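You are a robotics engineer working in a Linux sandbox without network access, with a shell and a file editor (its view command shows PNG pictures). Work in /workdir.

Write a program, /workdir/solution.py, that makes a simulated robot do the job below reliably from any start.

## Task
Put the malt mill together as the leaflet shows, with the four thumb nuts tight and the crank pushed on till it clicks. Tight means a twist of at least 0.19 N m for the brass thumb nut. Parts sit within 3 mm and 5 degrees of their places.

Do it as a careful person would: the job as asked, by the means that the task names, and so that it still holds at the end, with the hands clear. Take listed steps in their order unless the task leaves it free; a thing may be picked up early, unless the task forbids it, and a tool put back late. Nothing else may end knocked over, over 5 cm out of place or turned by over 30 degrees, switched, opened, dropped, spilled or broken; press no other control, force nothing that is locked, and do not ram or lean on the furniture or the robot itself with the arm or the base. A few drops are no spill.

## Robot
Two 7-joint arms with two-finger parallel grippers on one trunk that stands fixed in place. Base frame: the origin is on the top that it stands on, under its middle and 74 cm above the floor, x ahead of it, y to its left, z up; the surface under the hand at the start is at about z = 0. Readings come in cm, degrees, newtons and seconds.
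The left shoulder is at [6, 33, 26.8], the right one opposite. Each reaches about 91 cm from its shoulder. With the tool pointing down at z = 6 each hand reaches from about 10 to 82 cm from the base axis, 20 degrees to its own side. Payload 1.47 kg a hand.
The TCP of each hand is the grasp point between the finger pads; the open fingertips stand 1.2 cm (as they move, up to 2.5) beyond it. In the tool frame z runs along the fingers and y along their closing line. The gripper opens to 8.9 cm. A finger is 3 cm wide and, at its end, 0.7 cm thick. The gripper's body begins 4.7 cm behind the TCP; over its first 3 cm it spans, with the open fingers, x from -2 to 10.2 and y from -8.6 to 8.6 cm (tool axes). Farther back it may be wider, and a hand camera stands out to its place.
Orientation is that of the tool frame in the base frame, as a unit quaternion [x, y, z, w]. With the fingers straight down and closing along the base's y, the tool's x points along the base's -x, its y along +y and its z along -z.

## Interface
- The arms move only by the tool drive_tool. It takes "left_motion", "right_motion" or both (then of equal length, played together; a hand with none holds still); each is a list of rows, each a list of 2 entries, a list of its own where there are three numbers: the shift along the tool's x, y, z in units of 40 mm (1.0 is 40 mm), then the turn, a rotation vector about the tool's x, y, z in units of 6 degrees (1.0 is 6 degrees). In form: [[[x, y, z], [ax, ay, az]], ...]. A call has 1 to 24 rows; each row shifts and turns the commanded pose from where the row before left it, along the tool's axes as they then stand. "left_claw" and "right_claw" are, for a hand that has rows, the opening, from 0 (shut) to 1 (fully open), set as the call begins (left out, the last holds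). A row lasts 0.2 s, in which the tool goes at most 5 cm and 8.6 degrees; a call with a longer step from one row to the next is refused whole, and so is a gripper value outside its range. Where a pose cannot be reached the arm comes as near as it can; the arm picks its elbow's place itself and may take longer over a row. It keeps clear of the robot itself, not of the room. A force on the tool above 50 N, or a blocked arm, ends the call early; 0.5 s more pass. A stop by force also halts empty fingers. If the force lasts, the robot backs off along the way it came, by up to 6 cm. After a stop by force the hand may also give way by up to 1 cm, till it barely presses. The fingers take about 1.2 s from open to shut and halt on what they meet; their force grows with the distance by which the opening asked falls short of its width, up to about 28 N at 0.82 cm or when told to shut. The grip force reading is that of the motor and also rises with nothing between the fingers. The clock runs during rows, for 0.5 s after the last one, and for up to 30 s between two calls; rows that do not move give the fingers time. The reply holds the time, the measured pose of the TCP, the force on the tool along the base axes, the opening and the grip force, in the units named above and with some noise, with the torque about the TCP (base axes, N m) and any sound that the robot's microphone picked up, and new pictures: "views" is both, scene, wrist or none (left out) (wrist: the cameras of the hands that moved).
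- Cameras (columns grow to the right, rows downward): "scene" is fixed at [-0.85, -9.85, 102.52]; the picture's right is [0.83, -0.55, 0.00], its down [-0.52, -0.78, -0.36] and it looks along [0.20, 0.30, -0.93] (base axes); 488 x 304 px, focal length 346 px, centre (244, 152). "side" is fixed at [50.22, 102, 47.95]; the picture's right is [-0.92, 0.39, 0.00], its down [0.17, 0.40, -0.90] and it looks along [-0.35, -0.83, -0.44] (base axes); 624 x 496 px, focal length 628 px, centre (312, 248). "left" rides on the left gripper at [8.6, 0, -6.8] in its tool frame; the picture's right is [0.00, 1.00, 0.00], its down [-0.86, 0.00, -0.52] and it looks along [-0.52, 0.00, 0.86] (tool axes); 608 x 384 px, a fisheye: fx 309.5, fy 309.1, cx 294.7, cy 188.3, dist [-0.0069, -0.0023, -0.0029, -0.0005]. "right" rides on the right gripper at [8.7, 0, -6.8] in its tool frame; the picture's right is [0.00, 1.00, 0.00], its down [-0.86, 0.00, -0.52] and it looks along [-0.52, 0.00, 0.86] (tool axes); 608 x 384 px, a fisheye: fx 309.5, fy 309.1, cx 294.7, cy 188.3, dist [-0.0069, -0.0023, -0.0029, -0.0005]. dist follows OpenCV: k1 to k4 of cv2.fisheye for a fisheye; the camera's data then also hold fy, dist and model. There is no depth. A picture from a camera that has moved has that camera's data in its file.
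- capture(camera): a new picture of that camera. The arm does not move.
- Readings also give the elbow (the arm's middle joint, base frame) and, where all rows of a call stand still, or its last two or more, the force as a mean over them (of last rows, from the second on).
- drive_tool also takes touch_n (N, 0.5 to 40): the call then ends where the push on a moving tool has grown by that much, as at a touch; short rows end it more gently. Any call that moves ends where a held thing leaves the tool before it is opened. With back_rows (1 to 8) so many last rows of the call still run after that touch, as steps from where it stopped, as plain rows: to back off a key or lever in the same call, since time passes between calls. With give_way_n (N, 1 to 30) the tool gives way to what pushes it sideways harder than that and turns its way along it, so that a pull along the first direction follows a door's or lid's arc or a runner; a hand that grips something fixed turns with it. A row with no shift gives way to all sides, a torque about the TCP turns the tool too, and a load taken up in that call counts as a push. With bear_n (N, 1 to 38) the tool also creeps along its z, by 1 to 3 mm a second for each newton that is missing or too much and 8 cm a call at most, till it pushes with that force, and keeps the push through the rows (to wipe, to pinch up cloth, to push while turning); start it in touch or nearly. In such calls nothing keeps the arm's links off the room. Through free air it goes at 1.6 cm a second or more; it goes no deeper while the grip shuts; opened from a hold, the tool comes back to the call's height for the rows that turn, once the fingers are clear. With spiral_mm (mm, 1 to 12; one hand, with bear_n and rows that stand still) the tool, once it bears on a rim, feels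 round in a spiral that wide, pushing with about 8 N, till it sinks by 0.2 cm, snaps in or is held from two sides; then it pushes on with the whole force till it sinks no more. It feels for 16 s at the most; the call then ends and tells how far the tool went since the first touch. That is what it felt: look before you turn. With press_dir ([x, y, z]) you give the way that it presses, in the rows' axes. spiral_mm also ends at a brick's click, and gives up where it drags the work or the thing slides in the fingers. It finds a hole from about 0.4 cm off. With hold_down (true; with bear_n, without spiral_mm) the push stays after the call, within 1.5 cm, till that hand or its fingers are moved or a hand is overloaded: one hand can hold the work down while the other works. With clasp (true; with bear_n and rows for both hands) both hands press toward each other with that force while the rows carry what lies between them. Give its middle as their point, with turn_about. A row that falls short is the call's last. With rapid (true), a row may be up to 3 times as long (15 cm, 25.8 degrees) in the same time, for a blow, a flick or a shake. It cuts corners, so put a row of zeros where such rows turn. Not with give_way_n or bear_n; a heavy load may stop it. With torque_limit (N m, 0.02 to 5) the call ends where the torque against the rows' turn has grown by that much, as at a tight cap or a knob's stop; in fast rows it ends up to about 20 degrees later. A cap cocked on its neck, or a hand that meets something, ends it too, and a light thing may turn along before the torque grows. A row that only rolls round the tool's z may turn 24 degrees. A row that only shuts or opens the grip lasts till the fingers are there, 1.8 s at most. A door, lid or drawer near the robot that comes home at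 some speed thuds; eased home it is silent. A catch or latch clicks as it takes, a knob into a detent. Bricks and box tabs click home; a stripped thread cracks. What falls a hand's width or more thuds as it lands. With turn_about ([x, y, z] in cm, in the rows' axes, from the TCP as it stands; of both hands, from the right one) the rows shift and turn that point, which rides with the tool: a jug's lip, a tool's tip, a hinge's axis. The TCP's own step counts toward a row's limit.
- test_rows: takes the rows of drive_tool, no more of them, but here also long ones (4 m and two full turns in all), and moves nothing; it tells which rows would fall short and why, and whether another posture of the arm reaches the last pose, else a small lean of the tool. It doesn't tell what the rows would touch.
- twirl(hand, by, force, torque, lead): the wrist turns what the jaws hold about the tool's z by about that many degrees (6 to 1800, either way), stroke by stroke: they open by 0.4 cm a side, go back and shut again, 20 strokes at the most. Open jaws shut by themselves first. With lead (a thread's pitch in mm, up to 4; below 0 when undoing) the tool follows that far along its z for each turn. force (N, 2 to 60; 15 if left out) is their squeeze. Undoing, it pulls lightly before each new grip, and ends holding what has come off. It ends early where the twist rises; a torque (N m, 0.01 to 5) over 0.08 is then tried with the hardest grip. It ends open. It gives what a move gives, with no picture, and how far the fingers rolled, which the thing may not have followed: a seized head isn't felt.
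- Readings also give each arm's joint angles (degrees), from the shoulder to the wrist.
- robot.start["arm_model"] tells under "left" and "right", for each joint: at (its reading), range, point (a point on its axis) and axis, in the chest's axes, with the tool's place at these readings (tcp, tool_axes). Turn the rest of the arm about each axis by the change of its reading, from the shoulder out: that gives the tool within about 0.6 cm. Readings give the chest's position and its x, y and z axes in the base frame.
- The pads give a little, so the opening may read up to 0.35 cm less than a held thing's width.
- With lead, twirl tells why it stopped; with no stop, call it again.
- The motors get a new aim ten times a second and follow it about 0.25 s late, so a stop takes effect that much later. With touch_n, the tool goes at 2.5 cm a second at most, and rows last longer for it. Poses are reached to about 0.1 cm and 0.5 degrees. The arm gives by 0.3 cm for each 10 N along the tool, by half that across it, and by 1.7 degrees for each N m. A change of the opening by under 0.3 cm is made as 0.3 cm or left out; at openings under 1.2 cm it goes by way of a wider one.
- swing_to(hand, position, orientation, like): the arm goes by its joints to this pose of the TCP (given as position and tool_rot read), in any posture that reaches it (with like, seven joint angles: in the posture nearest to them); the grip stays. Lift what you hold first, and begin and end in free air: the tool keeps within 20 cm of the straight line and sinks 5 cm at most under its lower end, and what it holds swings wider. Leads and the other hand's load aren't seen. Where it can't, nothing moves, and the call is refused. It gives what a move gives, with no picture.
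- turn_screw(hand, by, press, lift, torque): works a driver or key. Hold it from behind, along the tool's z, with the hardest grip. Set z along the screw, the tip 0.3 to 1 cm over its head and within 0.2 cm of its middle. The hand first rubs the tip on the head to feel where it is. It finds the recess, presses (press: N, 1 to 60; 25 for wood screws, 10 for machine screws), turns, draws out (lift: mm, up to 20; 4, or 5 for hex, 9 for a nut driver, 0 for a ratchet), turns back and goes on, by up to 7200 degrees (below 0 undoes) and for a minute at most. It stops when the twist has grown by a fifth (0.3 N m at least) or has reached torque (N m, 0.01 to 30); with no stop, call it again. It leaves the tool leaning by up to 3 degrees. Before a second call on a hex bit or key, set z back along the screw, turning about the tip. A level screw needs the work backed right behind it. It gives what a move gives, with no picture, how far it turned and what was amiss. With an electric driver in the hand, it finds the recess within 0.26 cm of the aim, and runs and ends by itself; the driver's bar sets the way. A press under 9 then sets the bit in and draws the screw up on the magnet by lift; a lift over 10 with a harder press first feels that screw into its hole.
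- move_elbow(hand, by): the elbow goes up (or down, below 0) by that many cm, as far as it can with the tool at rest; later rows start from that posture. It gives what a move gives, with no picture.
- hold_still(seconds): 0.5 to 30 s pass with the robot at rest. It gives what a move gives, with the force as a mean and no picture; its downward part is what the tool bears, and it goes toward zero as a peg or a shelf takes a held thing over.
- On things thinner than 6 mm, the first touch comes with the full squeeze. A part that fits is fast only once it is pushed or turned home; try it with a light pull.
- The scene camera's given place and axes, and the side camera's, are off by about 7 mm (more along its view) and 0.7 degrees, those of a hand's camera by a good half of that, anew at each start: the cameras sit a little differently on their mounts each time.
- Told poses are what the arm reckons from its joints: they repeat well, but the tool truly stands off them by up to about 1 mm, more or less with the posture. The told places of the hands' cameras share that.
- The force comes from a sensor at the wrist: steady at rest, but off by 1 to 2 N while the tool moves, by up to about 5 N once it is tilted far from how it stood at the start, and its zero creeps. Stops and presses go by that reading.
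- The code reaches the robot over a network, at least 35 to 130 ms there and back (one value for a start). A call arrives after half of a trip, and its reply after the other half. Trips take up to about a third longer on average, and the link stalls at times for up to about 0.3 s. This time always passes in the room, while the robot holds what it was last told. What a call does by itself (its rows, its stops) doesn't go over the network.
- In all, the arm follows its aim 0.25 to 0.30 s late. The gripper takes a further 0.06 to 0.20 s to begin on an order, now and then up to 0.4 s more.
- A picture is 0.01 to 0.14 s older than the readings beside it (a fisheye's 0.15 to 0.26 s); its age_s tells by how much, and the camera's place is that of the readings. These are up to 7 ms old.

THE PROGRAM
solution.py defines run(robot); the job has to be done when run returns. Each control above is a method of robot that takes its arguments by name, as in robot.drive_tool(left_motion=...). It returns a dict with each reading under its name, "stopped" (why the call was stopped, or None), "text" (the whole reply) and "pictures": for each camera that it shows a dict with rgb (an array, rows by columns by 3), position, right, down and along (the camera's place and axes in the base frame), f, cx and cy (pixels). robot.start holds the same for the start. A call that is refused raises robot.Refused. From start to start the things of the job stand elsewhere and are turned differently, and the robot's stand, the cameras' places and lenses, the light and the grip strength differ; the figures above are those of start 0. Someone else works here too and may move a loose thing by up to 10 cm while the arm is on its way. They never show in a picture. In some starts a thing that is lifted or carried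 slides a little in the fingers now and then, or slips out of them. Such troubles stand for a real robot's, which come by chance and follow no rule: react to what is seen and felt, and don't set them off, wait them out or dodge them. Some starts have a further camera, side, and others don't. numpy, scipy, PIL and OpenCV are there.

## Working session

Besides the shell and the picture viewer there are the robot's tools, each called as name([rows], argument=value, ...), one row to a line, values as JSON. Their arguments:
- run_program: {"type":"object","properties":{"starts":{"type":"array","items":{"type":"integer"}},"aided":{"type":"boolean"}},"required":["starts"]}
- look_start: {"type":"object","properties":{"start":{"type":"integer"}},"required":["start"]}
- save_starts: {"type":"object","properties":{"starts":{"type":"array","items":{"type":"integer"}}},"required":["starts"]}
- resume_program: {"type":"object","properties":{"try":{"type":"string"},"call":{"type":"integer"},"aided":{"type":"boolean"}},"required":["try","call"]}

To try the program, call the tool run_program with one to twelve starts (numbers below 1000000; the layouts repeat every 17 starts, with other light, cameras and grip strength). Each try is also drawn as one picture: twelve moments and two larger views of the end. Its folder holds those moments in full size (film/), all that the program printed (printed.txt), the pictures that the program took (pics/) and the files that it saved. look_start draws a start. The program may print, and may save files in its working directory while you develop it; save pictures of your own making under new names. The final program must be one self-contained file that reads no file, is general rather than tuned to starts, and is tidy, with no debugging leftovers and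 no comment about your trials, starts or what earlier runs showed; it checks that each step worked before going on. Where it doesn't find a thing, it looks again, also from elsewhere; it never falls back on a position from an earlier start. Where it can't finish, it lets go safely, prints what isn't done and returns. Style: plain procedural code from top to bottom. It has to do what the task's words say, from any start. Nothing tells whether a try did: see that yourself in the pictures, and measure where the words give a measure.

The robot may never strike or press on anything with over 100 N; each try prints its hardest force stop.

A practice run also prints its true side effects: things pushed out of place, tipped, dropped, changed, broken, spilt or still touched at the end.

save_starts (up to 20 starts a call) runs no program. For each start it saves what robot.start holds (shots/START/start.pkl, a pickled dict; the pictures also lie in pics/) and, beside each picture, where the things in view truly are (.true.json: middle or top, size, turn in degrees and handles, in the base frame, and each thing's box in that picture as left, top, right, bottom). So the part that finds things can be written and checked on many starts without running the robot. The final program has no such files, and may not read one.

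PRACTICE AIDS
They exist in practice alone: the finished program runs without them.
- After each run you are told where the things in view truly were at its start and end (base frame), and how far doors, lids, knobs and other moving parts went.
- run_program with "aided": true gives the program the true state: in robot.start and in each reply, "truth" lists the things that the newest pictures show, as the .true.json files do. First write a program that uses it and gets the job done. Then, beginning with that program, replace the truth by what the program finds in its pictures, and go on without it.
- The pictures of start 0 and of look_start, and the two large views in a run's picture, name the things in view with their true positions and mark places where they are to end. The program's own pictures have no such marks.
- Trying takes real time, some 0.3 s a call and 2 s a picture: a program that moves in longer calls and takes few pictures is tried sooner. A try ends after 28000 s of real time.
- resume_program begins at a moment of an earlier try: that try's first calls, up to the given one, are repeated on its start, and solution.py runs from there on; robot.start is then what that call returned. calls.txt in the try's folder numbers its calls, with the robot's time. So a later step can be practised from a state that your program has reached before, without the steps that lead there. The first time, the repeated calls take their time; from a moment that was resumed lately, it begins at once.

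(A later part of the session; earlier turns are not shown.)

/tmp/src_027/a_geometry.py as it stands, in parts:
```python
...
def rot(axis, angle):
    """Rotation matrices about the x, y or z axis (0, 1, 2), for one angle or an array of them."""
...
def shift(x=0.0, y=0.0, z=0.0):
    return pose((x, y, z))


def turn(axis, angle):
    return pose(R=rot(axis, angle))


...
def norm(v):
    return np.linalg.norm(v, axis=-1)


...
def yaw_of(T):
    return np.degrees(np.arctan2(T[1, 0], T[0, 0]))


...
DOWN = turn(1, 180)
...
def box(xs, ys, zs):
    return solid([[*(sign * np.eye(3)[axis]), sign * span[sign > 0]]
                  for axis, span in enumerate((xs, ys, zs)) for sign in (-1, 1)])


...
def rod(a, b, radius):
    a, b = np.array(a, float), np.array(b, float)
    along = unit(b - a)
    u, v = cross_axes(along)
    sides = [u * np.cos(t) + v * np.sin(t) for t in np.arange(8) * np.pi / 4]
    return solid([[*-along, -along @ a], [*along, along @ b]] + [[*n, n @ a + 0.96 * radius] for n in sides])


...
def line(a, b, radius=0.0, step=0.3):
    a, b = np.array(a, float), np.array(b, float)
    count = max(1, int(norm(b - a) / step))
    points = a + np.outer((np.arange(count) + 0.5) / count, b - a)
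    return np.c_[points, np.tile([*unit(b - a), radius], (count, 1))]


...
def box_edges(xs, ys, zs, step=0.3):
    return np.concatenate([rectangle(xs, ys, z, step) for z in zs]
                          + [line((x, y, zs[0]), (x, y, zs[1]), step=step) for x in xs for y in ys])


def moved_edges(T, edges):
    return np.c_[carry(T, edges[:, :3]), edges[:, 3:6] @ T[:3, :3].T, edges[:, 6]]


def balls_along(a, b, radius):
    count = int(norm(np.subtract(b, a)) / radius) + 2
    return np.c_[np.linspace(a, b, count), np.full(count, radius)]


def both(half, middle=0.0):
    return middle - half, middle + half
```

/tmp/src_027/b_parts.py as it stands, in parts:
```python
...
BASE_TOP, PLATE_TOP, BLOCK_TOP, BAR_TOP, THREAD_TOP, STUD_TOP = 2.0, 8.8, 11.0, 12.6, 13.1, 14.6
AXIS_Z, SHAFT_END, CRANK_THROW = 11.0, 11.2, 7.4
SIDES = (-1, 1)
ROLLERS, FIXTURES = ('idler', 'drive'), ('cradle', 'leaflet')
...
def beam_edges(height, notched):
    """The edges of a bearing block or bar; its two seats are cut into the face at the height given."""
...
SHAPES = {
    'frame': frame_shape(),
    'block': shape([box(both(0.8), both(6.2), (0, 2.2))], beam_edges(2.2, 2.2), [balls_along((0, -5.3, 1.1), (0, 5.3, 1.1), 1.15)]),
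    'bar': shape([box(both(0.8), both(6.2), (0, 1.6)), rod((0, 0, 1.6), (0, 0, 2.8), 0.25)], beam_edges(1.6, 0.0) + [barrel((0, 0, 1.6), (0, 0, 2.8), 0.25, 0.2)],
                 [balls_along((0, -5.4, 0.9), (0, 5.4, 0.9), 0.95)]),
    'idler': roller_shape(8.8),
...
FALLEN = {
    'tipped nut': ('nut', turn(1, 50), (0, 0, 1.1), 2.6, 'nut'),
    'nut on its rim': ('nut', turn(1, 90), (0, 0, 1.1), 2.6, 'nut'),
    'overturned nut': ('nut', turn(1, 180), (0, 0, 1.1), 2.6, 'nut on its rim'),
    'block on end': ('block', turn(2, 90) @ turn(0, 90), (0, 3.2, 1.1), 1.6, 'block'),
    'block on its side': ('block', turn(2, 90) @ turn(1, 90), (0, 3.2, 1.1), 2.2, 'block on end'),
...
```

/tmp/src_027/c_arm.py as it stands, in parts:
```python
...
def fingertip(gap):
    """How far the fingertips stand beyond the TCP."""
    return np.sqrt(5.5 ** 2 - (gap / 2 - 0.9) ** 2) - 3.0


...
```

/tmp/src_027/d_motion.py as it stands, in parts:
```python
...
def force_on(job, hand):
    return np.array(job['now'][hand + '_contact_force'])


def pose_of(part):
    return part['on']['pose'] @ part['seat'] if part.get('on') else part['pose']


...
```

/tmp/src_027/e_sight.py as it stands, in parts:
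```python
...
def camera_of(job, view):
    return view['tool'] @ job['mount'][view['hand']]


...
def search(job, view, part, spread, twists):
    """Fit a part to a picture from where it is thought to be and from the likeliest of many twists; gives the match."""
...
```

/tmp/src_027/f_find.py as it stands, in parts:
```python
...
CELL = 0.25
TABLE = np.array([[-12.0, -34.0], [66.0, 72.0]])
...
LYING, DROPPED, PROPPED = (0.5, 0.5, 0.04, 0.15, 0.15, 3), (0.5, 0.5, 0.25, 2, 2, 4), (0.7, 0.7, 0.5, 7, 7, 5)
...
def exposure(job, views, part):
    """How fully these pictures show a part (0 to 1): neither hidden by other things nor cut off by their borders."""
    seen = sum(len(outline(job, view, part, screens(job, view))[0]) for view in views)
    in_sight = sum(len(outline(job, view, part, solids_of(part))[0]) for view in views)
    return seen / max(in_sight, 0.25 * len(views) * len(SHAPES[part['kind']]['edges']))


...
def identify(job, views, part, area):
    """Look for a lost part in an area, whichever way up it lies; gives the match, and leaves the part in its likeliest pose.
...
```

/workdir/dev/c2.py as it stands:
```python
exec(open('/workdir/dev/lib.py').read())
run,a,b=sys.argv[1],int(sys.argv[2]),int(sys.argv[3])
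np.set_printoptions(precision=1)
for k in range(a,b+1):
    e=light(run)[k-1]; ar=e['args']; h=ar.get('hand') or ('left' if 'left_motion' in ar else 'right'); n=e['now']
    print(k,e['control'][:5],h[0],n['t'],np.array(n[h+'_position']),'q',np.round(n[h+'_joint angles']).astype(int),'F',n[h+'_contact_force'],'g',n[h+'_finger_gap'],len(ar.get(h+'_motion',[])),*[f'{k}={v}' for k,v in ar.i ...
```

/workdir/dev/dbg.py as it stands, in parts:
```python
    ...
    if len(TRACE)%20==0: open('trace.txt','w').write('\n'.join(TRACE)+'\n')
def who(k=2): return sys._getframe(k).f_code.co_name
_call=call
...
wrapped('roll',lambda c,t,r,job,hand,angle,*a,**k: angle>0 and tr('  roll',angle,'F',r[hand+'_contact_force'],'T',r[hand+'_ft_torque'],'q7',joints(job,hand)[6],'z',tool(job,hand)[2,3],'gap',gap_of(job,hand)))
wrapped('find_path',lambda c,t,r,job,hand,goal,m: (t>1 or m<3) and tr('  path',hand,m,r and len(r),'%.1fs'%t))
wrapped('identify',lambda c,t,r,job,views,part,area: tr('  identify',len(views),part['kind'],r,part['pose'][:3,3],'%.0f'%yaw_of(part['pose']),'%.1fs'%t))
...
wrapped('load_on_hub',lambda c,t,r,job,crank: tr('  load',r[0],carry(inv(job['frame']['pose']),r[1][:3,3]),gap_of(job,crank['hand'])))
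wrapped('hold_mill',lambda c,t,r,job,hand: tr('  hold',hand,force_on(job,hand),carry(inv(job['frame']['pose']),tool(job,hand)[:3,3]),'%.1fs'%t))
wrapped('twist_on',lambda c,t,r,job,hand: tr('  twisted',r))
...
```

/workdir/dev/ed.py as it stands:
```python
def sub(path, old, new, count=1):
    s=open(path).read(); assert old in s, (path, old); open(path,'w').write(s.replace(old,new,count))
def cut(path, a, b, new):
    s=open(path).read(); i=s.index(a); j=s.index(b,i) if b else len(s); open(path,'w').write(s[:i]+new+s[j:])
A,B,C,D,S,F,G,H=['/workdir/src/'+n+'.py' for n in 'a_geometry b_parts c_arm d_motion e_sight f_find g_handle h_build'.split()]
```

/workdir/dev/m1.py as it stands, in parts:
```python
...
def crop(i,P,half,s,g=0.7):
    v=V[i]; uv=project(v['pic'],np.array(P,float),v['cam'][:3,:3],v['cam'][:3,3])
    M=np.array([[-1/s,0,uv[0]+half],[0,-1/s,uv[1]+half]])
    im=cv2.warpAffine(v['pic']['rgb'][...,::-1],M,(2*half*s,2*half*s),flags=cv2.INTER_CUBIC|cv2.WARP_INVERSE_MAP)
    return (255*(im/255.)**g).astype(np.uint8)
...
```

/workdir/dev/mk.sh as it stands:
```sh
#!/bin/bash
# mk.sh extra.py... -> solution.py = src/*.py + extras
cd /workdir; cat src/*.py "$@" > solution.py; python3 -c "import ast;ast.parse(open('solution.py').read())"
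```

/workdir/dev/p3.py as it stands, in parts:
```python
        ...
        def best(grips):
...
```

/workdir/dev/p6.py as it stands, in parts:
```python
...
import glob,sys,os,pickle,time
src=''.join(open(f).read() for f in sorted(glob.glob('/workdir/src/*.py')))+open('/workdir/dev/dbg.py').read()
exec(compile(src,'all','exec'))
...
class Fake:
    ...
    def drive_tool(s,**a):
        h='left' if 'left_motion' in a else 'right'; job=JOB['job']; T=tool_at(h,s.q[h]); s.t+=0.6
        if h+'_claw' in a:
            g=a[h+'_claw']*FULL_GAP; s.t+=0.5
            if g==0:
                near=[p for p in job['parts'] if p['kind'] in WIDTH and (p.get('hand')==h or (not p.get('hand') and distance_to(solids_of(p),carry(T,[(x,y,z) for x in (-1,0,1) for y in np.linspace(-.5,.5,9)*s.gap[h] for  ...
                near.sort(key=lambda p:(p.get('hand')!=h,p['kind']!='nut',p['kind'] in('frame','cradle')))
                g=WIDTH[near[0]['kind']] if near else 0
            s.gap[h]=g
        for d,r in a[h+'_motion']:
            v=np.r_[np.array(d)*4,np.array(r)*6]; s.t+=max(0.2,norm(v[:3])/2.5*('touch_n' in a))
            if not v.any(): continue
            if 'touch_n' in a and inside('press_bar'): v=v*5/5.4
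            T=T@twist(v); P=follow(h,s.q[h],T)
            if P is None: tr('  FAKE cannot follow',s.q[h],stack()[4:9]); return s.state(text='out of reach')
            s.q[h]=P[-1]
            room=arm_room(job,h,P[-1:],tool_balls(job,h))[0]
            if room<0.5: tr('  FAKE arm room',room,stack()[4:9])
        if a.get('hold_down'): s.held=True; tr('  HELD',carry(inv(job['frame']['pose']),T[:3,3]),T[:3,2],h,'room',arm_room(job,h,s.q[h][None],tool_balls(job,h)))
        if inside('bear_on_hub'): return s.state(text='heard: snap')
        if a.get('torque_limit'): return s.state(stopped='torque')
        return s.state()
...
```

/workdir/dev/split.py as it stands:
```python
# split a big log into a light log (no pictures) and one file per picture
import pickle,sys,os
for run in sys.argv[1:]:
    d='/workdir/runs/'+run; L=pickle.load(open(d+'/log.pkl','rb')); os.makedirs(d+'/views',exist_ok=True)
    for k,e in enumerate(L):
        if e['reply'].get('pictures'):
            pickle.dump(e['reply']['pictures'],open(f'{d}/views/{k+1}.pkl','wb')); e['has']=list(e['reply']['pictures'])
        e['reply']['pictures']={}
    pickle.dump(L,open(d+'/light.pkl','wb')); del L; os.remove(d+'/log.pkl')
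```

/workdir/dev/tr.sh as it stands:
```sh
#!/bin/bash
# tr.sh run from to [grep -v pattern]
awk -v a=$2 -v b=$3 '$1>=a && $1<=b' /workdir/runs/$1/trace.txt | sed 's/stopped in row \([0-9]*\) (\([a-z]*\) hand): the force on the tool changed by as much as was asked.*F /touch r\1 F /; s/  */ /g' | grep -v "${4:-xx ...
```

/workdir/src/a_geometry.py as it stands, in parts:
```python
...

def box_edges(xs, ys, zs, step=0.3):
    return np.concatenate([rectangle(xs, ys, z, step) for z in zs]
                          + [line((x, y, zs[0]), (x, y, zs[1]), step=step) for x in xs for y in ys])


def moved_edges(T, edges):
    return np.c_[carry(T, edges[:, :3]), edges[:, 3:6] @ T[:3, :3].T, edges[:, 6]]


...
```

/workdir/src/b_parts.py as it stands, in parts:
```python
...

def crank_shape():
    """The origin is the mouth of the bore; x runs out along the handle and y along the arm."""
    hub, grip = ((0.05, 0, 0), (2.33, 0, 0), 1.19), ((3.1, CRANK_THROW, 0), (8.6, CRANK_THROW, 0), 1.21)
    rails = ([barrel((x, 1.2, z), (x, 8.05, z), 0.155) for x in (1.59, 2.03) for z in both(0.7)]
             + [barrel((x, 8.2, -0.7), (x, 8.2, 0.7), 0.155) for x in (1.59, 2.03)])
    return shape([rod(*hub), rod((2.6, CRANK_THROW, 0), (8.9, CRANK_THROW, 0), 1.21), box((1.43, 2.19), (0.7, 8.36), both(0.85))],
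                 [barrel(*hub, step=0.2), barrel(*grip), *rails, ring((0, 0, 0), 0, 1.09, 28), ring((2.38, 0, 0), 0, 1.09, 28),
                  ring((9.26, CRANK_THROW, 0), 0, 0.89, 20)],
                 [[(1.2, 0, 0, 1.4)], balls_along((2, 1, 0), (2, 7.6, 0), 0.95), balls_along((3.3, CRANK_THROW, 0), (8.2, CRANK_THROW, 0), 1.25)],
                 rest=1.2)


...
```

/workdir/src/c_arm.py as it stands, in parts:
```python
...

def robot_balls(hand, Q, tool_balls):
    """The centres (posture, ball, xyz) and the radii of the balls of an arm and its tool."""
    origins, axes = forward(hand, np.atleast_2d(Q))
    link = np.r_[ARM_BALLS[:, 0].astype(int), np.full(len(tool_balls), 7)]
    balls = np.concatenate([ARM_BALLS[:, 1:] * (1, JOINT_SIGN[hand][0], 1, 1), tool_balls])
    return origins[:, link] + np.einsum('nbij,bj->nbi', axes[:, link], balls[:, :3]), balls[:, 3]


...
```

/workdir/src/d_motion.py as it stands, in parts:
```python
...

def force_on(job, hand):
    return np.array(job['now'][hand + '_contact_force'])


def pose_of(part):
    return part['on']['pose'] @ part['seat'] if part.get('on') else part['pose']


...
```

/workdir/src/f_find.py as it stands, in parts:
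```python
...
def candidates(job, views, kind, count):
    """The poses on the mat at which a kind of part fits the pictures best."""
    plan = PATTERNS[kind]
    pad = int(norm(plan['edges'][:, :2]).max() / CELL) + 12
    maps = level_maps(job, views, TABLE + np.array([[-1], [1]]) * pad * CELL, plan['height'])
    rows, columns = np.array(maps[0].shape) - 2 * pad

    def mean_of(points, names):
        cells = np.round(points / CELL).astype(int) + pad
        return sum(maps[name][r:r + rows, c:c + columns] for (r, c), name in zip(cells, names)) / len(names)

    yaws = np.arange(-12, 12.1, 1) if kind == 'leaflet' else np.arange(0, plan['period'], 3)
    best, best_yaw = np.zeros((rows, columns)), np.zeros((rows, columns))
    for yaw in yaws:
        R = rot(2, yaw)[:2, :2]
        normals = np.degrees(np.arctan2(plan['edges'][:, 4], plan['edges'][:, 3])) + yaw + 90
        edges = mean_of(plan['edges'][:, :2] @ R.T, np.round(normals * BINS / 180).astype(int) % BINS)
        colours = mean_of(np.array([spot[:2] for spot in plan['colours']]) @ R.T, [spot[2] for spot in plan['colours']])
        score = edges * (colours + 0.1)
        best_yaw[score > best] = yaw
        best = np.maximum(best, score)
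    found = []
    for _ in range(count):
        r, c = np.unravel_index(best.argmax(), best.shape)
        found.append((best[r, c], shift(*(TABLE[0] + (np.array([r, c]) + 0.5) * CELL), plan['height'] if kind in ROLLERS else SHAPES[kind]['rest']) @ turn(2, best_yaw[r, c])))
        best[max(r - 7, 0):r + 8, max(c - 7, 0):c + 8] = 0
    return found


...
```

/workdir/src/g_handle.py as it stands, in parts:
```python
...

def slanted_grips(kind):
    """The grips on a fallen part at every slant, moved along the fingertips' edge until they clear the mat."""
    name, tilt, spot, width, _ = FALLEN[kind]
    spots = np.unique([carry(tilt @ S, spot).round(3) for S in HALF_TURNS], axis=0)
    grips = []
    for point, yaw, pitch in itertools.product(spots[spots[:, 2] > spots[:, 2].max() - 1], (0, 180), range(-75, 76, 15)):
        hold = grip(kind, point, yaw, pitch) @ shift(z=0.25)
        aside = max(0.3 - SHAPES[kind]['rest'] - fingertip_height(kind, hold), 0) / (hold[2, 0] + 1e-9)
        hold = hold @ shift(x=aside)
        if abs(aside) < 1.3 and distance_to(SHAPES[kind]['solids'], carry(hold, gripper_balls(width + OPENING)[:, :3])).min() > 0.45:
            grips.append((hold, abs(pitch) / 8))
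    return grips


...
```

```bash
cd /workdir && cat > /tmp/e.py <<'EOF'
exec(open('/workdir/dev/ed.py').read())
import re
cut(A,'def box_edges(','def moved_edges(','')
cut(D,'def force_on(','def pose_of(','')
sub('/workdir/dev/dbg.py',"def who(","def force_on(job,hand): return np.array(job['now'][hand+'_contact_force'])\ndef who(")
def rename(path,fn,old,new):
    s=open(path).read(); i=s.index('def '+fn+'('); m=re.search(r'\n\n\n',s[i:]); j=i+m.start()
    open(path,'w').write(s[:i]+re.sub(r"(?<![\w'])"+old+r"(?![\w'])",new,s[i:j])+s[j:])
rename(A,'distance_to','flat','listed'); rename(B,'crank_shape','grip','handle'); rename(B,'tilted','lowest','bottom')
rename(C,'robot_balls','tool_balls','carried'); rename(D,'find_path','sample','aim'); rename(F,'guesses','spots','cells')
sub(G,"""    name, tilt, spot, width, _ = FALLEN[kind]
    spots = np""","""    _, tilt, spot, width, _ = FALLEN[kind]
    spots = np""")
rename(G,'slanted_grips','spots','points'); rename(H,'hold_mill','roll','spin')
EOF
python3 /tmp/e.py; dev/mk.sh; python3 dev/lint.py; grep -nE '^.{141,}$' src/*.py
```

```text
unused ['run'] twice []
long lines Counter({130: 41, 140: 16, 150: 4, 160: 1, 170: 1}) 1963
src/b_parts.py:35:            + [ring((0, s * STUD_Y, z), 2, 0.36, 12) for s in SIDES for z in (0, height)] + [arcs[abs(arcs[:, 2] - height / 2) < height / 2]])
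src/b_parts.py:74:                 [[(1.2, 0, 0, 1.4)], balls_along((2, 1, 0), (2, 7.6, 0), 0.95), balls_along((3.3, CRANK_THROW, 0), (8.2, CRANK_THROW, 0), 1.25)],
src/b_parts.py:81:    return shape([hull(sheet + [(19.3, -21, 0), (19.3, 21, 0)])], [line(sheet[k - 1], sheet[k], step=0.7) for k in range(4)], [np.zeros((0, 4))])
src/b_parts.py:87:    'bar': shape([box(both(0.8), both(6.2), (0, 1.6)), rod((0, 0, 1.6), (0, 0, 2.8), 0.25)], beam_edges(1.6, 0.0) + [barrel((0, 0, 1.6), (0, 0, 2.8), 0.25, 0.2)],
src/e_sight.py:165:        view['edges'] = np.array([cv2.GaussianBlur(cv2.dilate(layer, np.ones((3, 3))), (0, 0), 1.5) for layer in edge_maps(view['image'], view['grain'])])
src/f_find.py:31:                      spots((-5.9, 5.9), (-5, -2, -1, 0, 1, 2, 5), 'wood') + spots((-3, 0, 3), [0], 'wood') + spots((-8, 8), (-1, 1), 'mat')),
src/f_find.py:40:                     spots((3, 4.4, 5.8, 7.2, 8.6), (6.9, 7.9), 'red') + spots((0.6, 1.8), (-0.5, 0.5), 'black') + spots([2], (2, 3.5, 5), 'black')),
src/f_find.py:122:        found.append((best[r, c], shift(*(TABLE[0] + (np.array([r, c]) + 0.5) * CELL), plan['height'] if kind in ROLLERS else SHAPES[kind]['rest']) @ turn(2, best_yaw[r, c])))
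src/f_find.py:184:    painted = [np.max([layer for name, layer in colours_of(job, view, view['image']).items() if name in colours], 0).astype(np.float32) for view in views]
src/f_find.py:323:        if part['kind'] not in FIXTURES and norm(camera_of(job, view)[:3, 3] - part['pose'][:3, 3]) < 48 and exposure(job, [view], part) > 0.7:
src/f_find.py:340:    return bool(close) and identify(job, close, part, middle[:2] + np.array([[-reach], [reach]])) > (0.63 if part['name'] == 'bar' else 0.56)
src/f_find.py:382:    refine(job, views, [(part, LYING) for part in found if part['kind'] not in FIXTURES], (0.2, 0.2, 0.2, 0.3, 0.3, 0.3), blurs=(1.5, 1, 0.8))
src/g_handle.py:101:                    best = {'cost': burden + cost + effort, 'hand': hand, 'grip': hold, 'lying': lying, 'from': posture, 'way': way, 'to': goal}
src/g_handle.py:206:    poses = places(np.arange(16, 47, 1.5), np.arange(-34, job['mat end'] - 3, 1.5), yaw_of(here) + np.arange(0, 360, 45), SHAPES[kind]['rest'])
src/g_handle.py:235:        way = [pose(lying[:3, 3] + (goal - part['pose'])[:3, 3] * min(2 * share, 1) + (0, 0, rise), rot(2, change * max(1.5 * share - 0.5, 0)) @ lying[:3, :3])
src/g_handle.py:292:    mill = np.concatenate([SHAPES['frame']['solids'], [box(both(7.3), both(6.2), (PLATE_TOP, STUD_TOP)), box((-9, SHAFT_END), both(2.1), both(0.5, AXIS_Z))]])
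src/h_build.py:6:HOLDS = [(x, 6.4 * side, 90 * side + aside) for x in (-3, 0, 3) for side in SIDES for aside in (-25, 25)] + [(-7.7, y, 180) for y in (-5, 5)]
src/h_build.py:182:        T = job['frame']['pose'] @ shift(x, y, BASE_TOP + 1.8) @ turn(2, outward) @ turn(1, lean) @ DOWN @ turn(2, spin) @ shift(z=-fingertip(0))
src/h_build.py:214:    """Push the crank onto the drive shaft until it clicks, try it with a light pull, and slide the roller back to the middle of its play."""
src/h_build.py:295:    parts = [{'name': kind, 'kind': kind, 'pose': shift(28, 15), 'spread': LYING, 'lost': True, 'searches': 0, 'tried grips': [], 'tried places': []}
```

```bash
cd /workdir && cat > /tmp/e.py <<'EOF'
exec(open('/workdir/dev/ed.py').read())
def brk(path,before,after,indent):
    sub(path,before+' '+after,before+'\n'+' '*indent+after)
brk(B,"for z in (0, height)]","+ [arcs[",12)
brk(B,"balls_along((2, 1, 0), (2, 7.6, 0), 0.95),","balls_along((3.3",18)
sub(B,"1.25)],\n                 rest=1.2)","1.25)], rest=1.2)")
brk(B,"(19.3, 21, 0)])],","[line(sheet",17)
brk(B,"rod((0, 0, 1.6), (0, 0, 2.8), 0.25)],","beam_edges(1.6",17)
sub(B,"0.25, 0.2)],\n                 [balls_along((0, -5.4","0.25, 0.2)], [balls_along((0, -5.4")
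brk(S,"(0, 0), 1.5)","for layer in edge_maps",34)
brk(F,"(-5, -2, -1, 0, 1, 2, 5), 'wood')","+ spots((-3, 0, 3), [0], 'wood')",22)
brk(F,"(6.9, 7.9), 'red')","+ spots((0.6, 1.8)",21)
sub(F,"""        found.append((best[r, c], shift(*(TABLE[0] + (np.array([r, c]) + 0.5) * CELL), plan['height'] if kind in ROLLERS else SHAPES[kind]['rest']) @ turn(2, best_yaw[r, c])))""",
"""        found.append((best[r, c], shift(*(TABLE[0] + (np.array([r, c]) + 0.5) * CELL), height) @ turn(2, best_yaw[r, c])))""")
sub(F,"""    found = []
    for _ in range(count):""","""    found, height = [], plan['height'] if kind in ROLLERS else SHAPES[kind]['rest']
    for _ in range(count):""")
brk(F,"if name in colours], 0).astype(np.float32)","for view in views]",15)
sub(F,"""        if part['kind'] not in FIXTURES and norm(camera_of(job, view)[:3, 3] - part['pose'][:3, 3]) < 48 and exposure(job, [view], part) > 0.7:""",
"""        near = norm(camera_of(job, view)[:3, 3] - part['pose'][:3, 3]) < 48
        if part['kind'] not in FIXTURES and near and exposure(job, [view], part) > 0.7:""")
sub(F,"""    return bool(close) and identify(job, close, part, middle[:2] + np.array([[-reach], [reach]])) > (0.63 if part['name'] == 'bar' else 0.56)""",
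"""    enough = 0.63 if part['name'] == 'bar' else 0.56
    return bool(close) and identify(job, close, part, middle[:2] + np.array([[-reach], [reach]])) > enough""")
brk(F,"if part['kind'] not in FIXTURES],","(0.2, 0.2, 0.2",11)
brk(G,"'lying': lying,","'from': posture",28)
brk(G,"job['mat end'] - 3, 1.5),","yaw_of(here)",19)
brk(G,"+ (0, 0, rise),","rot(2, change",20)
sub(G,"@ lying[:3, :3])\n               for share","@ lying[:3, :3]) for share")
sub(G,"""    mill = np.concatenate([SHAPES['frame']['solids'], [box(both(7.3), both(6.2), (PLATE_TOP, STUD_TOP)), box((-9, SHAFT_END), both(2.1), both(0.5, AXIS_Z))]])""",
"""    mill = np.array([*SHAPES['frame']['solids'], box(both(7.3), both(6.2), (PLATE_TOP, STUD_TOP)),
                     box((-9, SHAFT_END), both(2.1), both(0.5, AXIS_Z))])""")
sub(H,"""HOLDS = [(x, 6.4 * side, 90 * side + aside) for x in (-3, 0, 3) for side in SIDES for aside in (-25, 25)] + [(-7.7, y, 180) for y in (-5, 5)]""",
"""HOLDS = ([(x, 6.4 * side, 90 * side + aside) for x in (-3, 0, 3) for side in SIDES for aside in (-25, 25)]
         + [(-7.7, y, 180) for y in (-5, 5)])""")
sub(H,"""        T = job['frame']['pose'] @ shift(x, y, BASE_TOP + 1.8) @ turn(2, outward) @ turn(1, lean) @ DOWN @ turn(2, spin) @ shift(z=-fingertip(0))""",
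"""        tips = job['frame']['pose'] @ shift(x, y, BASE_TOP + 1.8) @ turn(2, outward) @ turn(1, lean)
        T = tips @ DOWN @ turn(2, spin) @ shift(z=-fingertip(0))""")
sub(H,"try it with a light pull, and slide the roller back to the middle of its play.","try it with a light pull, and slide the roller back to its middle.")
sub(H,"""'pose': shift(28, 15), 'spread': LYING, 'lost': True, 'searches': 0, 'tried grips': [], 'tried places': []}
             for kind in kinds]""","""'lost': True, 'pose': shift(*TABLE.mean(0)), 'spread': LYING,
              'searches': 0, 'tried grips': [], 'tried places': []} for kind in kinds]""")
EOF
python3 /tmp/e.py; dev/mk.sh; python3 dev/lint.py; python3 dev/p6.py 1; dev/mk.sh dev/dbg.py;  rm -rf /tmp/src_031; cp -r src /tmp/src_031
```

```text
unused ['run'] twice []
long lines Counter({130: 43, 140: 2}) 1977
#322 The mill is put together.
layout 1 sim 500 real 28 takes 15 fake 0 frame [30. 19.] -84
```

run_program(starts=[222,225,229,231,232,233,234,235])

```text
start 222: the program ran to its end; ended at 1126 s after 652 calls; force stops 0; side effects: none; picture: runs/031_start222/film.png
truly, at the start (base frame, cm): mill frame middle [27.8, 21.1, 7.3], turned 3.0 degrees; bronze bearing block middle [9.2, 12.5, 1.1], turned -33.0 degrees; black bearing bar middle [39.3, 8.0, 1.4], turned 87.0 degrees; bronze bearing block middle [42.6, 28.6, 1.1], turned -8.0 degrees; black bearing bar middle [39.7, 40.0, 1.4], turned -66.0 degrees; long drive roller middle [17.9, -5.7, 2.2], turned -167.0 degrees; short idler roller middle [24.4, -2.9, 2.2], turned -167.0 degrees; grain hopper middle [42.4, 52.2, 5.0], turned -1.0 degrees; brass thumb nut middle [43.7, 16.2, 0.9], turned -84.0 degrees; brass thumb nut middle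 [23.5, 33.8, 0.9], turned 90.0 degrees; brass thumb nut middle [8.1, 24.7, 0.9], turned 27.0 degrees; brass thumb nut middle [30.3, 35.9, 0.9], turned -126.0 degrees; red handled crank middle [36.0, -10.0, 1.2], turned 9.0 degrees; red banded airlock middle [42.2, 68.5, 5.5], turned 90.0 degrees; white airlock bell middle [34.7, 68.5, 2.1], turned 90.0 degrees; blue banded airlock middle [42.2, 75.5, 5.5], turned 90.0 degrees
truly, at the end (base frame, cm): mill frame middle [30.0, 19.0, 7.3], turned -85.0 degrees; bronze bearing block middle [30.6, 13.0, 9.9], turned -84.0 degrees; black bearing bar middle [29.5, 24.9, 12.4], turned 95.0 degrees; bronze bearing block middle [29.5, 24.9, 9.9], turned -85.0 degrees; black bearing bar middle [30.5, 13.0, 12.4], turned -85.0 degrees; long drive roller middle [28.6, 17.7, 11.0], turned -175.0 degrees; short idler roller middle [31.6, 19.1, 11.0], turned 5.0 degrees; grain hopper middle [30.0, 18.9, 17.6], turned 96.0 degrees; brass thumb nut middle [24.7, 24.5, 13.4], turned -165.0 degrees; brass thumb nut middle [34.2, 25.4, 13.4], turned 40.0 degrees; brass thumb nut middle [25.8, 12.5, 13.4], turned -26.0 degrees; brass thumb nut middle [35.3, 13.4, 13.4], turned -172.0 degrees; red handled crank middle [29.8, 5.0, 7.3], turned 6.0 degrees; white airlock bell middle [34.7, 68.5, 2.1], turned 90.0 degrees; blue banded airlock middle [42.2, 75.5, 5.5], turned 90.0 degrees; red banded airlock middle [42.2, 68.5, 5.5], turned 90.0 degrees
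#652 The mill is put together.

start 225: the program ran to its end; ended at 1132 s after 590 calls; force stops 0; side effects: none; picture: runs/031_start225/film.png
truly, at the start (base frame, cm): mill frame middle [28.5, 20.1, 7.3], turned -93.0 degrees; bronze bearing block middle [6.5, 19.6, 1.1], turned -142.0 degrees; black bearing bar middle [37.0, 36.0, 1.4], turned -46.0 degrees; bronze bearing block middle [20.9, 38.3, 1.1], turned 25.0 degrees; black bearing bar middle [42.5, 10.0, 1.4], turned -31.0 degrees; long drive roller middle [18.2, -10.6, 2.2], turned -170.0 degrees; short idler roller middle [24.9, -8.2, 2.2], turned -170.0 degrees; grain hopper middle [34.4, 55.3, 5.0], turned 155.0 degrees; brass thumb nut middle [15.0, 25.2, 0.9], turned 175.0 degrees; brass thumb nut middle [44.2, 26.5, 0.9], turned -106.0 degrees; brass thumb nut middle [51.8, -3.8, 0.9], turned 4.0 degrees; brass thumb nut middle [12.6, 5.1, 0.9], turned -86.0 degrees; red handled crank middle [35.2, -9.4, 1.2], turned -2.0 degrees; mill leaflet middle [59.1, 22.0, 13.3], turned -90.0 degrees; roller cradle middle [21.4, -8.8, 1.1], turned -80.0 degrees; red banded airlock middle [42.2, 68.5, 5.5], turned 90.0 degrees
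truly, at the end (base frame, cm): mill frame middle [29.0, 15.1, 7.3], turned -59.0 degrees; bronze bearing block middle [25.9, 20.3, 9.9], turned 121.0 degrees; black bearing bar middle [26.0, 20.3, 12.4], turned -59.0 degrees; bronze bearing block middle [32.0, 9.9, 9.9], turned -59.0 degrees; black bearing bar middle [32.1, 10.0, 12.4], turned -59.0 degrees; long drive roller middle [28.3, 13.2, 11.0], turned -149.0 degrees; short idler roller middle [30.3, 16.0, 11.0], turned -150.0 degrees; grain hopper middle [28.9, 15.1, 17.6], turned 121.0 degrees; brass thumb nut middle [30.0, 22.7, 13.4], turned 118.0 degrees; brass thumb nut middle [36.2, 12.4, 13.4], turned 168.0 degrees; brass thumb nut middle [27.9, 7.5, 13.4], turned -53.0 degrees; red handled crank middle [33.2, 1.3, 7.8], turned -149.0 degrees; red bung middle [20.7, 75.5, 1.6], turned 90.0 degrees; yellow bung middle [20.7, 68.5, 1.6], turned 90.0 degrees; blue bung middle [20.7, 82.5, 1.6], turned 90.0 degrees; yellow dust cap middle [28.0, 75.5, 0.6], turned 90.0 degrees
#512 Mishap: the crank has slipped out of the fingers
#589 The mill is put together.

start 229: the program ran to its end; ended at 1165 s after 652 calls; force stops 0; side effects: none; picture: runs/031_start229/film.png
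truly, at the start (base frame, cm): mill frame middle [26.6, 27.1, 7.3], turned 116.0 degrees; bronze bearing block middle [6.7, 40.8, 1.1], turned -80.0 degrees; black bearing bar middle [36.4, 45.1, 1.4], turned -117.0 degrees; bronze bearing block middle [7.3, 20.5, 1.1], turned 179.0 degrees; black bearing bar middle [10.2, 49.0, 1.4], turned 91.0 degrees; long drive roller middle [14.7, 2.4, 2.2], turned -180.0 degrees; short idler roller middle [21.7, 3.7, 2.2], turned -180.0 degrees; grain hopper middle [37.8, 60.0, 5.0], turned -26.0 degrees; brass thumb nut middle [-1.8, 7.4, 0.9], turned 107.0 degrees; brass thumb nut middle [43.1, 0.8, 0.9], turned 53.0 degrees; brass thumb nut middle [32.6, 7.3, 0.9], turned -3.0 degrees; brass thumb nut middle [28.8, 12.5, 0.9], turned -77.0 degrees; red handled crank middle [32.7, -3.8, 1.2], turned 9.0 degrees; mill leaflet middle [54.1, 27.0, 13.3], turned -90.0 degrees; roller cradle middle [18.1, 3.7, 1.1], turned -90.0 degrees
truly, at the end (base frame, cm): mill frame middle [32.0, 21.0, 7.3], turned -78.0 degrees; bronze bearing block middle [33.3, 15.2, 9.9], turned -78.0 degrees; black bearing bar middle [30.8, 26.9, 12.4], turned -78.0 degrees; bronze bearing block middle [30.8, 26.9, 9.9], turned 102.0 degrees; black bearing bar middle [33.3, 15.2, 12.4], turned 103.0 degrees; long drive roller middle [30.8, 19.7, 11.0], turned -168.0 degrees; short idler roller middle [33.6, 21.5, 11.0], turned -168.0 degrees; grain hopper middle [32.0, 21.0, 17.6], turned 102.0 degrees; brass thumb nut middle [35.4, 27.9, 13.4], turned 150.0 degrees; brass thumb nut middle [38.0, 16.2, 13.4], turned 39.0 degrees; brass thumb nut middle [28.6, 14.2, 13.4], turned 11.0 degrees; brass thumb nut middle [26.0, 25.9, 13.4], turned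 -63.0 degrees; red handled crank middle [33.5, 7.2, 7.3], turned 12.0 degrees; red banded airlock middle [37.2, 73.5, 5.5], turned 90.0 degrees; yellow bung middle [15.7, 73.5, 1.6], turned 90.0 degrees; white airlock bell middle [29.7, 73.5, 2.1], turned 90.0 degrees
#339 Mishap: the fingers cannot get round the nut
#652 The mill is put together.

start 231: the program ran to its end; ended at 1171 s after 663 calls; force stops 0; side effects: none; picture: runs/031_start231/film.png
truly, at the start (base frame, cm): mill frame middle [29.7, 16.8, 7.3], turned -94.0 degrees; bronze bearing block middle [13.5, 10.7, 1.1], turned 17.0 degrees; black bearing bar middle [39.1, 30.7, 1.4], turned -78.0 degrees; bronze bearing block middle [5.1, 20.8, 1.1], turned 79.0 degrees; black bearing bar middle [37.9, 36.1, 1.4], turned -85.0 degrees; long drive roller middle [13.6, -13.7, 2.2], turned -179.0 degrees; short idler roller middle [20.6, -12.4, 2.2], turned -179.0 degrees; grain hopper middle [37.3, 46.9, 5.0], turned -11.0 degrees; brass thumb nut middle [18.1, 1.0, 0.9], turned -102.0 degrees; brass thumb nut middle [45.9, 15.5, 0.9], turned -93.0 degrees; brass thumb nut middle [39.9, -2.6, 0.9], turned 123.0 degrees; brass thumb nut middle [40.9, 14.1, 0.9], turned -176.0 degrees; red handled crank middle [30.7, -12.9, 1.2], turned 12.0 degrees; mill leaflet middle [60.1, 14.6, 13.3], turned -89.0 degrees; red banded airlock middle [42.2, 63.5, 5.5], turned 90.0 degrees; white airlock bell middle [34.7, 63.5, 2.1], turned 90.0 degrees
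truly, at the end (base frame, cm): mill frame middle [27.9, 13.1, 7.3], turned -66.0 degrees; bronze bearing block middle [25.5, 18.6, 9.9], turned 114.0 degrees; black bearing bar middle [25.5, 18.6, 12.4], turned -66.0 degrees; bronze bearing block middle [30.3, 7.7, 9.9], turned -66.0 degrees; black bearing bar middle [30.3, 7.6, 12.4], turned -66.0 degrees; long drive roller middle [26.9, 11.6, 11.0], turned -157.0 degrees; short idler roller middle [29.4, 13.7, 11.0], turned -156.0 degrees; grain hopper middle [27.9, 13.0, 17.6], turned -66.0 degrees; brass thumb nut middle [21.1, 16.7, 13.4], turned -102.0 degrees; brass thumb nut middle [29.9, 20.6, 13.4], turned -62.0 degrees; brass thumb nut middle [34.8, 9.6, 13.4], turned 95.0 degrees; brass thumb nut middle [26.0, 5.7, 13.4], turned 150.0 degrees; red handled crank middle [32.0, -0.2, 7.3], turned 27.0 degrees; red bung middle [20.7, 70.5, 1.6], turned 90.0 degrees; yellow bung middle [20.7, 63.5, 1.6], turned 90.0 degrees; blue dust cap middle [28.0, 63.5, 0.6], turned 90.0 degrees
#663 The mill is put together.

start 232: the program ran to its end; ended at 1147 s after 663 calls; force stops 0; side effects: none; picture: runs/031_start232/film.png
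truly, at the start (base frame, cm): mill frame middle [22.5, 23.0, 7.3], turned 82.0 degrees; bronze bearing block middle [23.2, 36.5, 1.1], turned -92.0 degrees; black bearing bar middle [36.5, 10.0, 1.4], turned -155.0 degrees; bronze bearing block middle [22.5, 41.2, 1.1], turned -99.0 degrees; black bearing bar middle [40.9, 31.6, 1.4], turned -136.0 degrees; long drive roller middle [20.8, -6.7, 2.2], turned -165.0 degrees; short idler roller middle [27.2, -3.8, 2.2], turned -165.0 degrees; grain hopper middle [22.7, 54.5, 5.0], turned 28.0 degrees; brass thumb nut middle [24.9, 10.3, 0.9], turned -116.0 degrees; brass thumb nut middle [38.2, 20.9, 0.9], turned 164.0 degrees; brass thumb nut middle [43.9, 21.3, 0.9], turned 52.0 degrees; brass thumb nut middle [11.3, 3.0, 0.9], turned 135.0 degrees; red handled crank middle [41.8, -8.3, 1.2], turned -20.0 degrees; mill leaflet middle [58.2, 22.2, 13.3], turned -88.0 degrees; red banded airlock middle [42.2, 68.5, 5.5], turned 90.0 degrees; white airlock bell middle [34.7, 68.5, 2.1], turned 90.0 degrees
truly, at the end (base frame, cm): mill frame middle [33.0, 17.1, 7.3], turned -67.0 degrees; bronze bearing block middle [30.7, 22.7, 9.9], turned -67.0 degrees; black bearing bar middle [35.5, 11.6, 12.4], turned 113.0 degrees; bronze bearing block middle [35.5, 11.7, 9.9], turned -67.0 degrees; black bearing bar middle [30.8, 22.6, 12.4], turned -67.0 degrees; long drive roller middle [32.1, 15.5, 11.0], turned -157.0 degrees; short idler roller middle [34.6, 17.8, 11.0], turned 23.0 degrees; grain hopper middle [33.0, 17.1, 17.6], turned -67.0 degrees; brass thumb nut middle [26.3, 20.7, 13.4], turned 12.0 degrees; brass thumb nut middle [39.8, 13.5, 13.4], turned -71.0 degrees; brass thumb nut middle [31.0, 9.7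, 13.4], turned 9.0 degrees; red handled crank middle [37.3, 3.8, 7.3], turned 24.0 degrees; red bung middle [20.7, 75.5, 1.6], turned 90.0 degrees; yellow bung middle [20.7, 68.5, 1.6], turned 90.0 degrees; blue bung middle [20.7, 82.5, 1.6], turned 90.0 degrees; yellow dust cap middle [28.0, 75.5, 0.6], turned 90.0 degrees
#160 Mishap: the idler has slipped out of the fingers
#663 The mill is put together.

start 233: the program ran to its end; ended at 1108 s after 604 calls; force stops 0; side effects: none; picture: runs/031_start233/film.png
truly, at the start (base frame, cm): mill frame middle [26.8, 17.9, 7.3], turned 180.0 degrees; bronze bearing block middle [11.7, 17.4, 1.1], turned -17.0 degrees; black bearing bar middle [22.9, 35.0, 1.4], turned 83.0 degrees; bronze bearing block middle [14.6, 49.1, 1.1], turned -4.0 degrees; black bearing bar middle [46.4, 44.5, 1.4], turned 179.0 degrees; long drive roller middle [17.9, -7.3, 2.2], turned 178.0 degrees; short idler roller middle [24.9, -6.3, 2.2], turned 178.0 degrees; grain hopper middle [33.7, 48.8, 5.0], turned 63.0 degrees; brass thumb nut middle [34.2, 32.8, 0.9], turned -119.0 degrees; brass thumb nut middle [7.1, 3.6, 0.9], turned 80.0 degrees; brass thumb nut middle [31.2, -17.0, 0.9], turned 23.0 degrees; brass thumb nut middle [46.9, -3.8, 0.9], turned -16.0 degrees; red handled crank middle [37.1, -1.2, 1.2], turned 29.0 degrees; mill leaflet middle [59.4, 22.5, 13.3], turned -87.0 degrees; red banded airlock middle [42.2, 68.5, 5.5], turned 90.0 degrees; white airlock bell middle [34.7, 68.5, 2.1], turned 90.0 degrees
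truly, at the end (base frame, cm): mill frame middle [29.1, 16.0, 7.3], turned -59.0 degrees; bronze bearing block middle [26.0, 21.2, 9.9], turned -59.0 degrees; black bearing bar middle [26.0, 21.2, 12.4], turned 121.0 degrees; bronze bearing block middle [32.2, 10.8, 9.9], turned -60.0 degrees; black bearing bar middle [32.1, 10.8, 12.4], turned 120.0 degrees; long drive roller middle [28.2, 14.4, 11.0], turned -149.0 degrees; short idler roller middle [30.6, 16.7, 11.0], turned -149.0 degrees; grain hopper middle [29.0, 16.0, 17.6], turned 120.0 degrees; brass thumb nut middle [28.0, 8.4, 13.4], turned -55.0 degrees; brass thumb nut middle [30.1, 23.6, 13.4], turned 54.0 degrees; brass thumb nut middle [36.2, 13.3, 13.4], turned 26.0 degrees; brass thumb nut middle [21.9, 18.7, 13.4], turned 49.0 degrees; red handled crank middle [34.9, 3.4, 7.3], turned 31.0 degrees; red bung middle [20.7, 75.5, 1.6], turned 90.0 degrees; yellow bung middle [20.7, 68.5, 1.6], turned 90.0 degrees; blue bung middle [20.7, 82.5, 1.6], turned 90.0 degrees
#254 Mishap: the fingers cannot get round the nut
#261 Mishap: the nut is not where it was
#604 The mill is put together.

start 234: the program ran to its end; ended at 1031 s after 574 calls; force stops 0; side effects: none; picture: runs/031_start234/film.png
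truly, at the start (base frame, cm): mill frame middle [29.5, 12.9, 7.3], turned -178.0 degrees; bronze bearing block middle [21.5, 30.2, 1.1], turned -66.0 degrees; black bearing bar middle [35.8, 28.9, 1.4], turned -103.0 degrees; bronze bearing block middle [21.5, 40.2, 1.1], turned -105.0 degrees; black bearing bar middle [36.9, 36.6, 1.4], turned -88.0 degrees; long drive roller middle [22.2, -7.0, 2.2], turned 171.0 degrees; short idler roller middle [29.3, -7.0, 2.2], turned 171.0 degrees; grain hopper middle [25.0, 52.3, 5.0], turned -170.0 degrees; brass thumb nut middle [9.6, -0.9, 0.9], turned -168.0 degrees; brass thumb nut middle [5.2, 19.0, 0.9], turned 164.0 degrees; brass thumb nut middle [21.1, 23.7, 0.9], turned 90.0 degrees; brass thumb nut middle [14.5, 15.1, 0.9], turned -63.0 degrees; red handled crank middle [40.4, -9.3, 1.2], turned 17.0 degrees; mill leaflet middle [59.8, 23.2, 13.3], turned -88.0 degrees; red banded airlock middle [42.2, 68.5, 5.5], turned 90.0 degrees; roller cradle middle [25.8, -6.4, 1.1], turned -99.0 degrees
truly, at the end (base frame, cm): mill frame middle [30.0, 15.0, 7.3], turned -60.0 degrees; bronze bearing block middle [27.0, 20.1, 9.9], turned -59.0 degrees; black bearing bar middle [27.0, 20.2, 12.4], turned -60.0 degrees; bronze bearing block middle [33.1, 9.9, 9.9], turned -60.0 degrees; black bearing bar middle [33.1, 9.9, 12.4], turned -59.0 degrees; long drive roller middle [29.3, 13.3, 11.0], turned -149.0 degrees; short idler roller middle [31.4, 15.9, 11.0], turned -149.0 degrees; grain hopper middle [30.0, 15.0, 17.6], turned 121.0 degrees; brass thumb nut middle [31.1, 22.6, 13.4], turned -165.0 degrees; brass thumb nut middle [37.2, 12.3, 13.4], turned 49.0 degrees; brass thumb nut middle [28.9, 7.4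, 13.4], turned 28.0 degrees; brass thumb nut middle [22.8, 17.7, 13.4], turned -87.0 degrees; red handled crank middle [35.9, 2.3, 7.3], turned 31.0 degrees; blue bung middle [20.7, 82.5, 1.6], turned 90.0 degrees; white airlock bell middle [34.7, 75.5, 2.1], turned 90.0 degrees; white airlock bell middle [34.7, 68.5, 2.1], turned 90.0 degrees
#574 The mill is put together.

start 235: the program ran to its end; ended at 1059 s after 576 calls; force stops 0; side effects: none; picture: runs/031_start235/film.png
truly, at the start (base frame, cm): mill frame middle [28.8, 25.7, 7.3], turned -87.0 degrees; bronze bearing block middle [44.4, 13.3, 1.1], turned 7.0 degrees; black bearing bar middle [43.8, 26.9, 1.4], turned 142.0 degrees; bronze bearing block middle [20.8, 44.6, 1.1], turned -87.0 degrees; black bearing bar middle [37.1, 48.4, 1.4], turned -80.0 degrees; long drive roller middle [21.1, -2.3, 2.2], turned 169.0 degrees; short idler roller middle [28.2, -2.4, 2.2], turned 169.0 degrees; grain hopper middle [20.6, 57.2, 5.0], turned 86.0 degrees; brass thumb nut middle [30.7, 39.5, 0.9], turned 136.0 degrees; brass thumb nut middle [15.9, 23.1, 0.9], turned 138.0 degrees; brass thumb nut middle [13.0, 17.8, 0.9], turned -153.0 degrees; brass thumb nut middle [11.8, 8.3, 0.9], turned -157.0 degrees; red handled crank middle [46.4, -0.6, 1.2], turned 13.0 degrees; roller cradle middle [24.7, -1.8, 1.1], turned -101.0 degrees; red banded airlock middle [42.2, 73.5, 5.5], turned 90.0 degrees; white airlock bell middle [34.7, 73.5, 2.1], turned 90.0 degrees
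truly, at the end (base frame, cm): mill frame middle [31.0, 19.0, 7.3], turned -78.0 degrees; bronze bearing block middle [29.8, 24.8, 9.9], turned 102.0 degrees; black bearing bar middle [32.4, 13.1, 12.4], turned 102.0 degrees; bronze bearing block middle [32.4, 13.1, 9.9], turned -78.0 degrees; black bearing bar middle [29.8, 24.9, 12.4], turned -78.0 degrees; long drive roller middle [29.8, 17.7, 11.0], turned -168.0 degrees; short idler roller middle [32.7, 19.1, 11.0], turned -168.0 degrees; grain hopper middle [31.1, 18.9, 17.6], turned 102.0 degrees; brass thumb nut middle [27.6, 12.1, 13.4], turned 61.0 degrees; brass thumb nut middle [34.4, 25.9, 13.4], turned 94.0 degrees; brass thumb nut middle [37.0, 14.2, 13.4], turned 164.0 degrees; brass thumb nut middle [25.1, 23.8, 13.4], turned 155.0 degrees; red handled crank middle [32.5, 5.2, 7.3], turned 13.0 degrees; white airlock bell middle [34.7, 73.5, 2.1], turned 90.0 degrees; white airlock bell middle [34.7, 80.5, 2.1], turned 90.0 degrees; red banded airlock middle [42.2, 73.5, 5.5], turned 90.0 degrees
#258 Mishap: the fingers cannot get round the nut
#575 The mill is put together.
```

```bash
cd /workdir; python3 dev/split.py 031_start{222,225,229,231,232,233,234,235}; for r in runs/031_start*; do echo $r $(grep -h "twisted" $r/trace.txt | awk '{print $NF}'); done; dev/tr.sh 031_start225 512 600 "load\|path" | cut -c1-170; python3 dev/c2.py 031_start225 580 589 | cut -c1-130; python3 -c "
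from PIL import Image
im=Image.open('runs/031_start225/film.png'); im.crop((0,600,1280,1000)).save('v/a.png')"
```

```text
runs/031_start222 0.03 0.02 0.04 0.04 0.35 0.37 0.34 0.35
runs/031_start225 0.37 0.37 0.39 0.36
runs/031_start229 0.36 0.39 0.38 0.33
runs/031_start231 0.04 0.03 0.03 0.03 0.37 0.03 0.02 0.37 0.03 0.37 0.36
runs/031_start232 0.36 0.39 0.34 0.37
runs/031_start233 0.40 0.43 0.37 0.35
runs/031_start234 0.40 0.44 0.36 0.37
runs/031_start235 0.40 0.29 0.37 0.35
 512 1006 STOP stopped in row 4 (right hand): the held thing left the tool; the commanded pose is now the measured one F [0.2, 0.3, -0.8] T [0.0, 0.04, 0.02]
 512 1006 PRINT Mishap: the crank has slipped out of the fingers
 517 1012 search crank 0.76 [31.74 -5.19 1.75]
 517 1012 search crank 0.29 [28.72 -8.41 2.19]
 517 1012 search overturned crank 0.27 [44.58 -4.83 1.94]
 517 1012 search overturned crank 0.33 [ 31.12 -16.31 2.36]
 517 1012 identify 1 crank 0.75 [31.73 -5.19 1.17] -91 2.7s
 521 1022 search crank 0.69 [31.68 -5.18 1.22]
 521 1022 search crank 0.82 [31.7 -5.2 1.28]
 521 1022 search crank 0.23 [ 27.13 -11.85 2.48]
 521 1022 search crank 0.32 [ 25.39 -11.58 2.36]
 521 1022 search overturned crank 0.37 [28.53 -0.55 2.07]
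 521 1022 search overturned crank 0.40 [29.05 -1.39 3.68]
 521 1022 search overturned crank 0.36 [ 31.6 -16.7 1.42]
 521 1022 search overturned crank 0.34 [ 31.75 -16.81 1.64]
 521 1022 identify 2 crank 0.73 [31.7 -5.22 1.26] -90 5.3s
 521 1022 plan plan_from crank [31.7 -5.22] ('right', 19, 'pitch 25', array([32.6, 6. ])) 0.1s
 524 1033 match take crank 0.81 171 [31.73 -5.25 1.3 ] -90.4
 527 1037 match take crank 0.78 168 [31.75 -5.29 1.32] -90.5
 529 1040 took crank right 2.41 28.20
 532 1044 search crank 0.85 [-0.06 0.02 0.03 -0.7 1.33 -0.81]
 532 1044 match sight_frame frame 0.73 75 [28.87 15.24 0. ] -58.6
 534 1048 search crank 0.86 [-0.07 0.02 0.02 -0.99 1.78 -0.93]
 534 1048 match sight_frame frame 0.73 194 [28.91 15.17 0.03] -58.3
 536 1050 STOP touch r5 F [0.6, -0.4, -1.3] T [0.04, 0.04, 0.02]
 537 1069 text: the right tool went since the first touch: [-0.06, 0.02, -0.33]
 537 1069 inserted [ 0.14 -0.07 -0.23 -1.03 -0.14 -0.27] F [ 4.88 4.28 -3.29] T [0.03, -0.19, -0.03]
 543 1083 hold left [-3.7 -0.3 18.1] [-2.4 7.65 4.91] 1.1s
 561 1099 text: heard: snap
 589 1132 PRINT The mill is put together.
580 drive r 1116.1 [42.7  3.4 12.4] q [  5  20  34 117  19  48 -96] F [5.3, -2.3, 0.1] g 2.41 1 
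581 drive r 1117.0 [42.7  3.4 12.4] q [  5  20  34 117  19  48 -96] F [5.2, -2.4, 0.3] g 2.41 1 
582 drive l 1118.6 [38.2 21.6 10.2] q [-28  18  42 123   1  76  23] F [0.5, -1.3, 0.0] g 0.0 4 
583 drive r 1120.8 [42.7  3.4 12.3] q [  5  20  34 116  19  48 -96] F [0.2, -0.6, 0.3] g 3.48 1 right_claw=0.3941441441441441 
584 drive r 1122.2 [44.2  1.2 18.7] q [  1  14  34 112  20  59 -97] F [0.5, -0.3, -0.2] g 3.48 4 
585 drive l 1123.5 [38.2 21.6 10.2] q [-28  18  42 123   1  76  23] F [0.5, -1.3, -0.1] g 1.07 1 left_claw=0.12387387387387387 
586 drive l 1125.0 [42.1 22.  15.9] q [-27  19  42 111   0  88  23] F [0.5, -1.3, 0.2] g 1.07 4 
587 swing l 1127.4 [22.8 52.5 23.9] q [-95   0  50 120  -4 108  17] F [-0.1, -1.0, -0.5] g 1.07 0 
588 swing l 1129.0 [21.  73.7 32.6] q [-129   -8   55  105    6   85    2] F [-0.1, -0.9, -0.2] g 1.07 0 
589 swing r 1131.9 [ 44.8 -22.6  33.5] q [ 14 -15   1 115   0  80   0] F [0.3, -0.1, 0.1] g 3.48 0 
```

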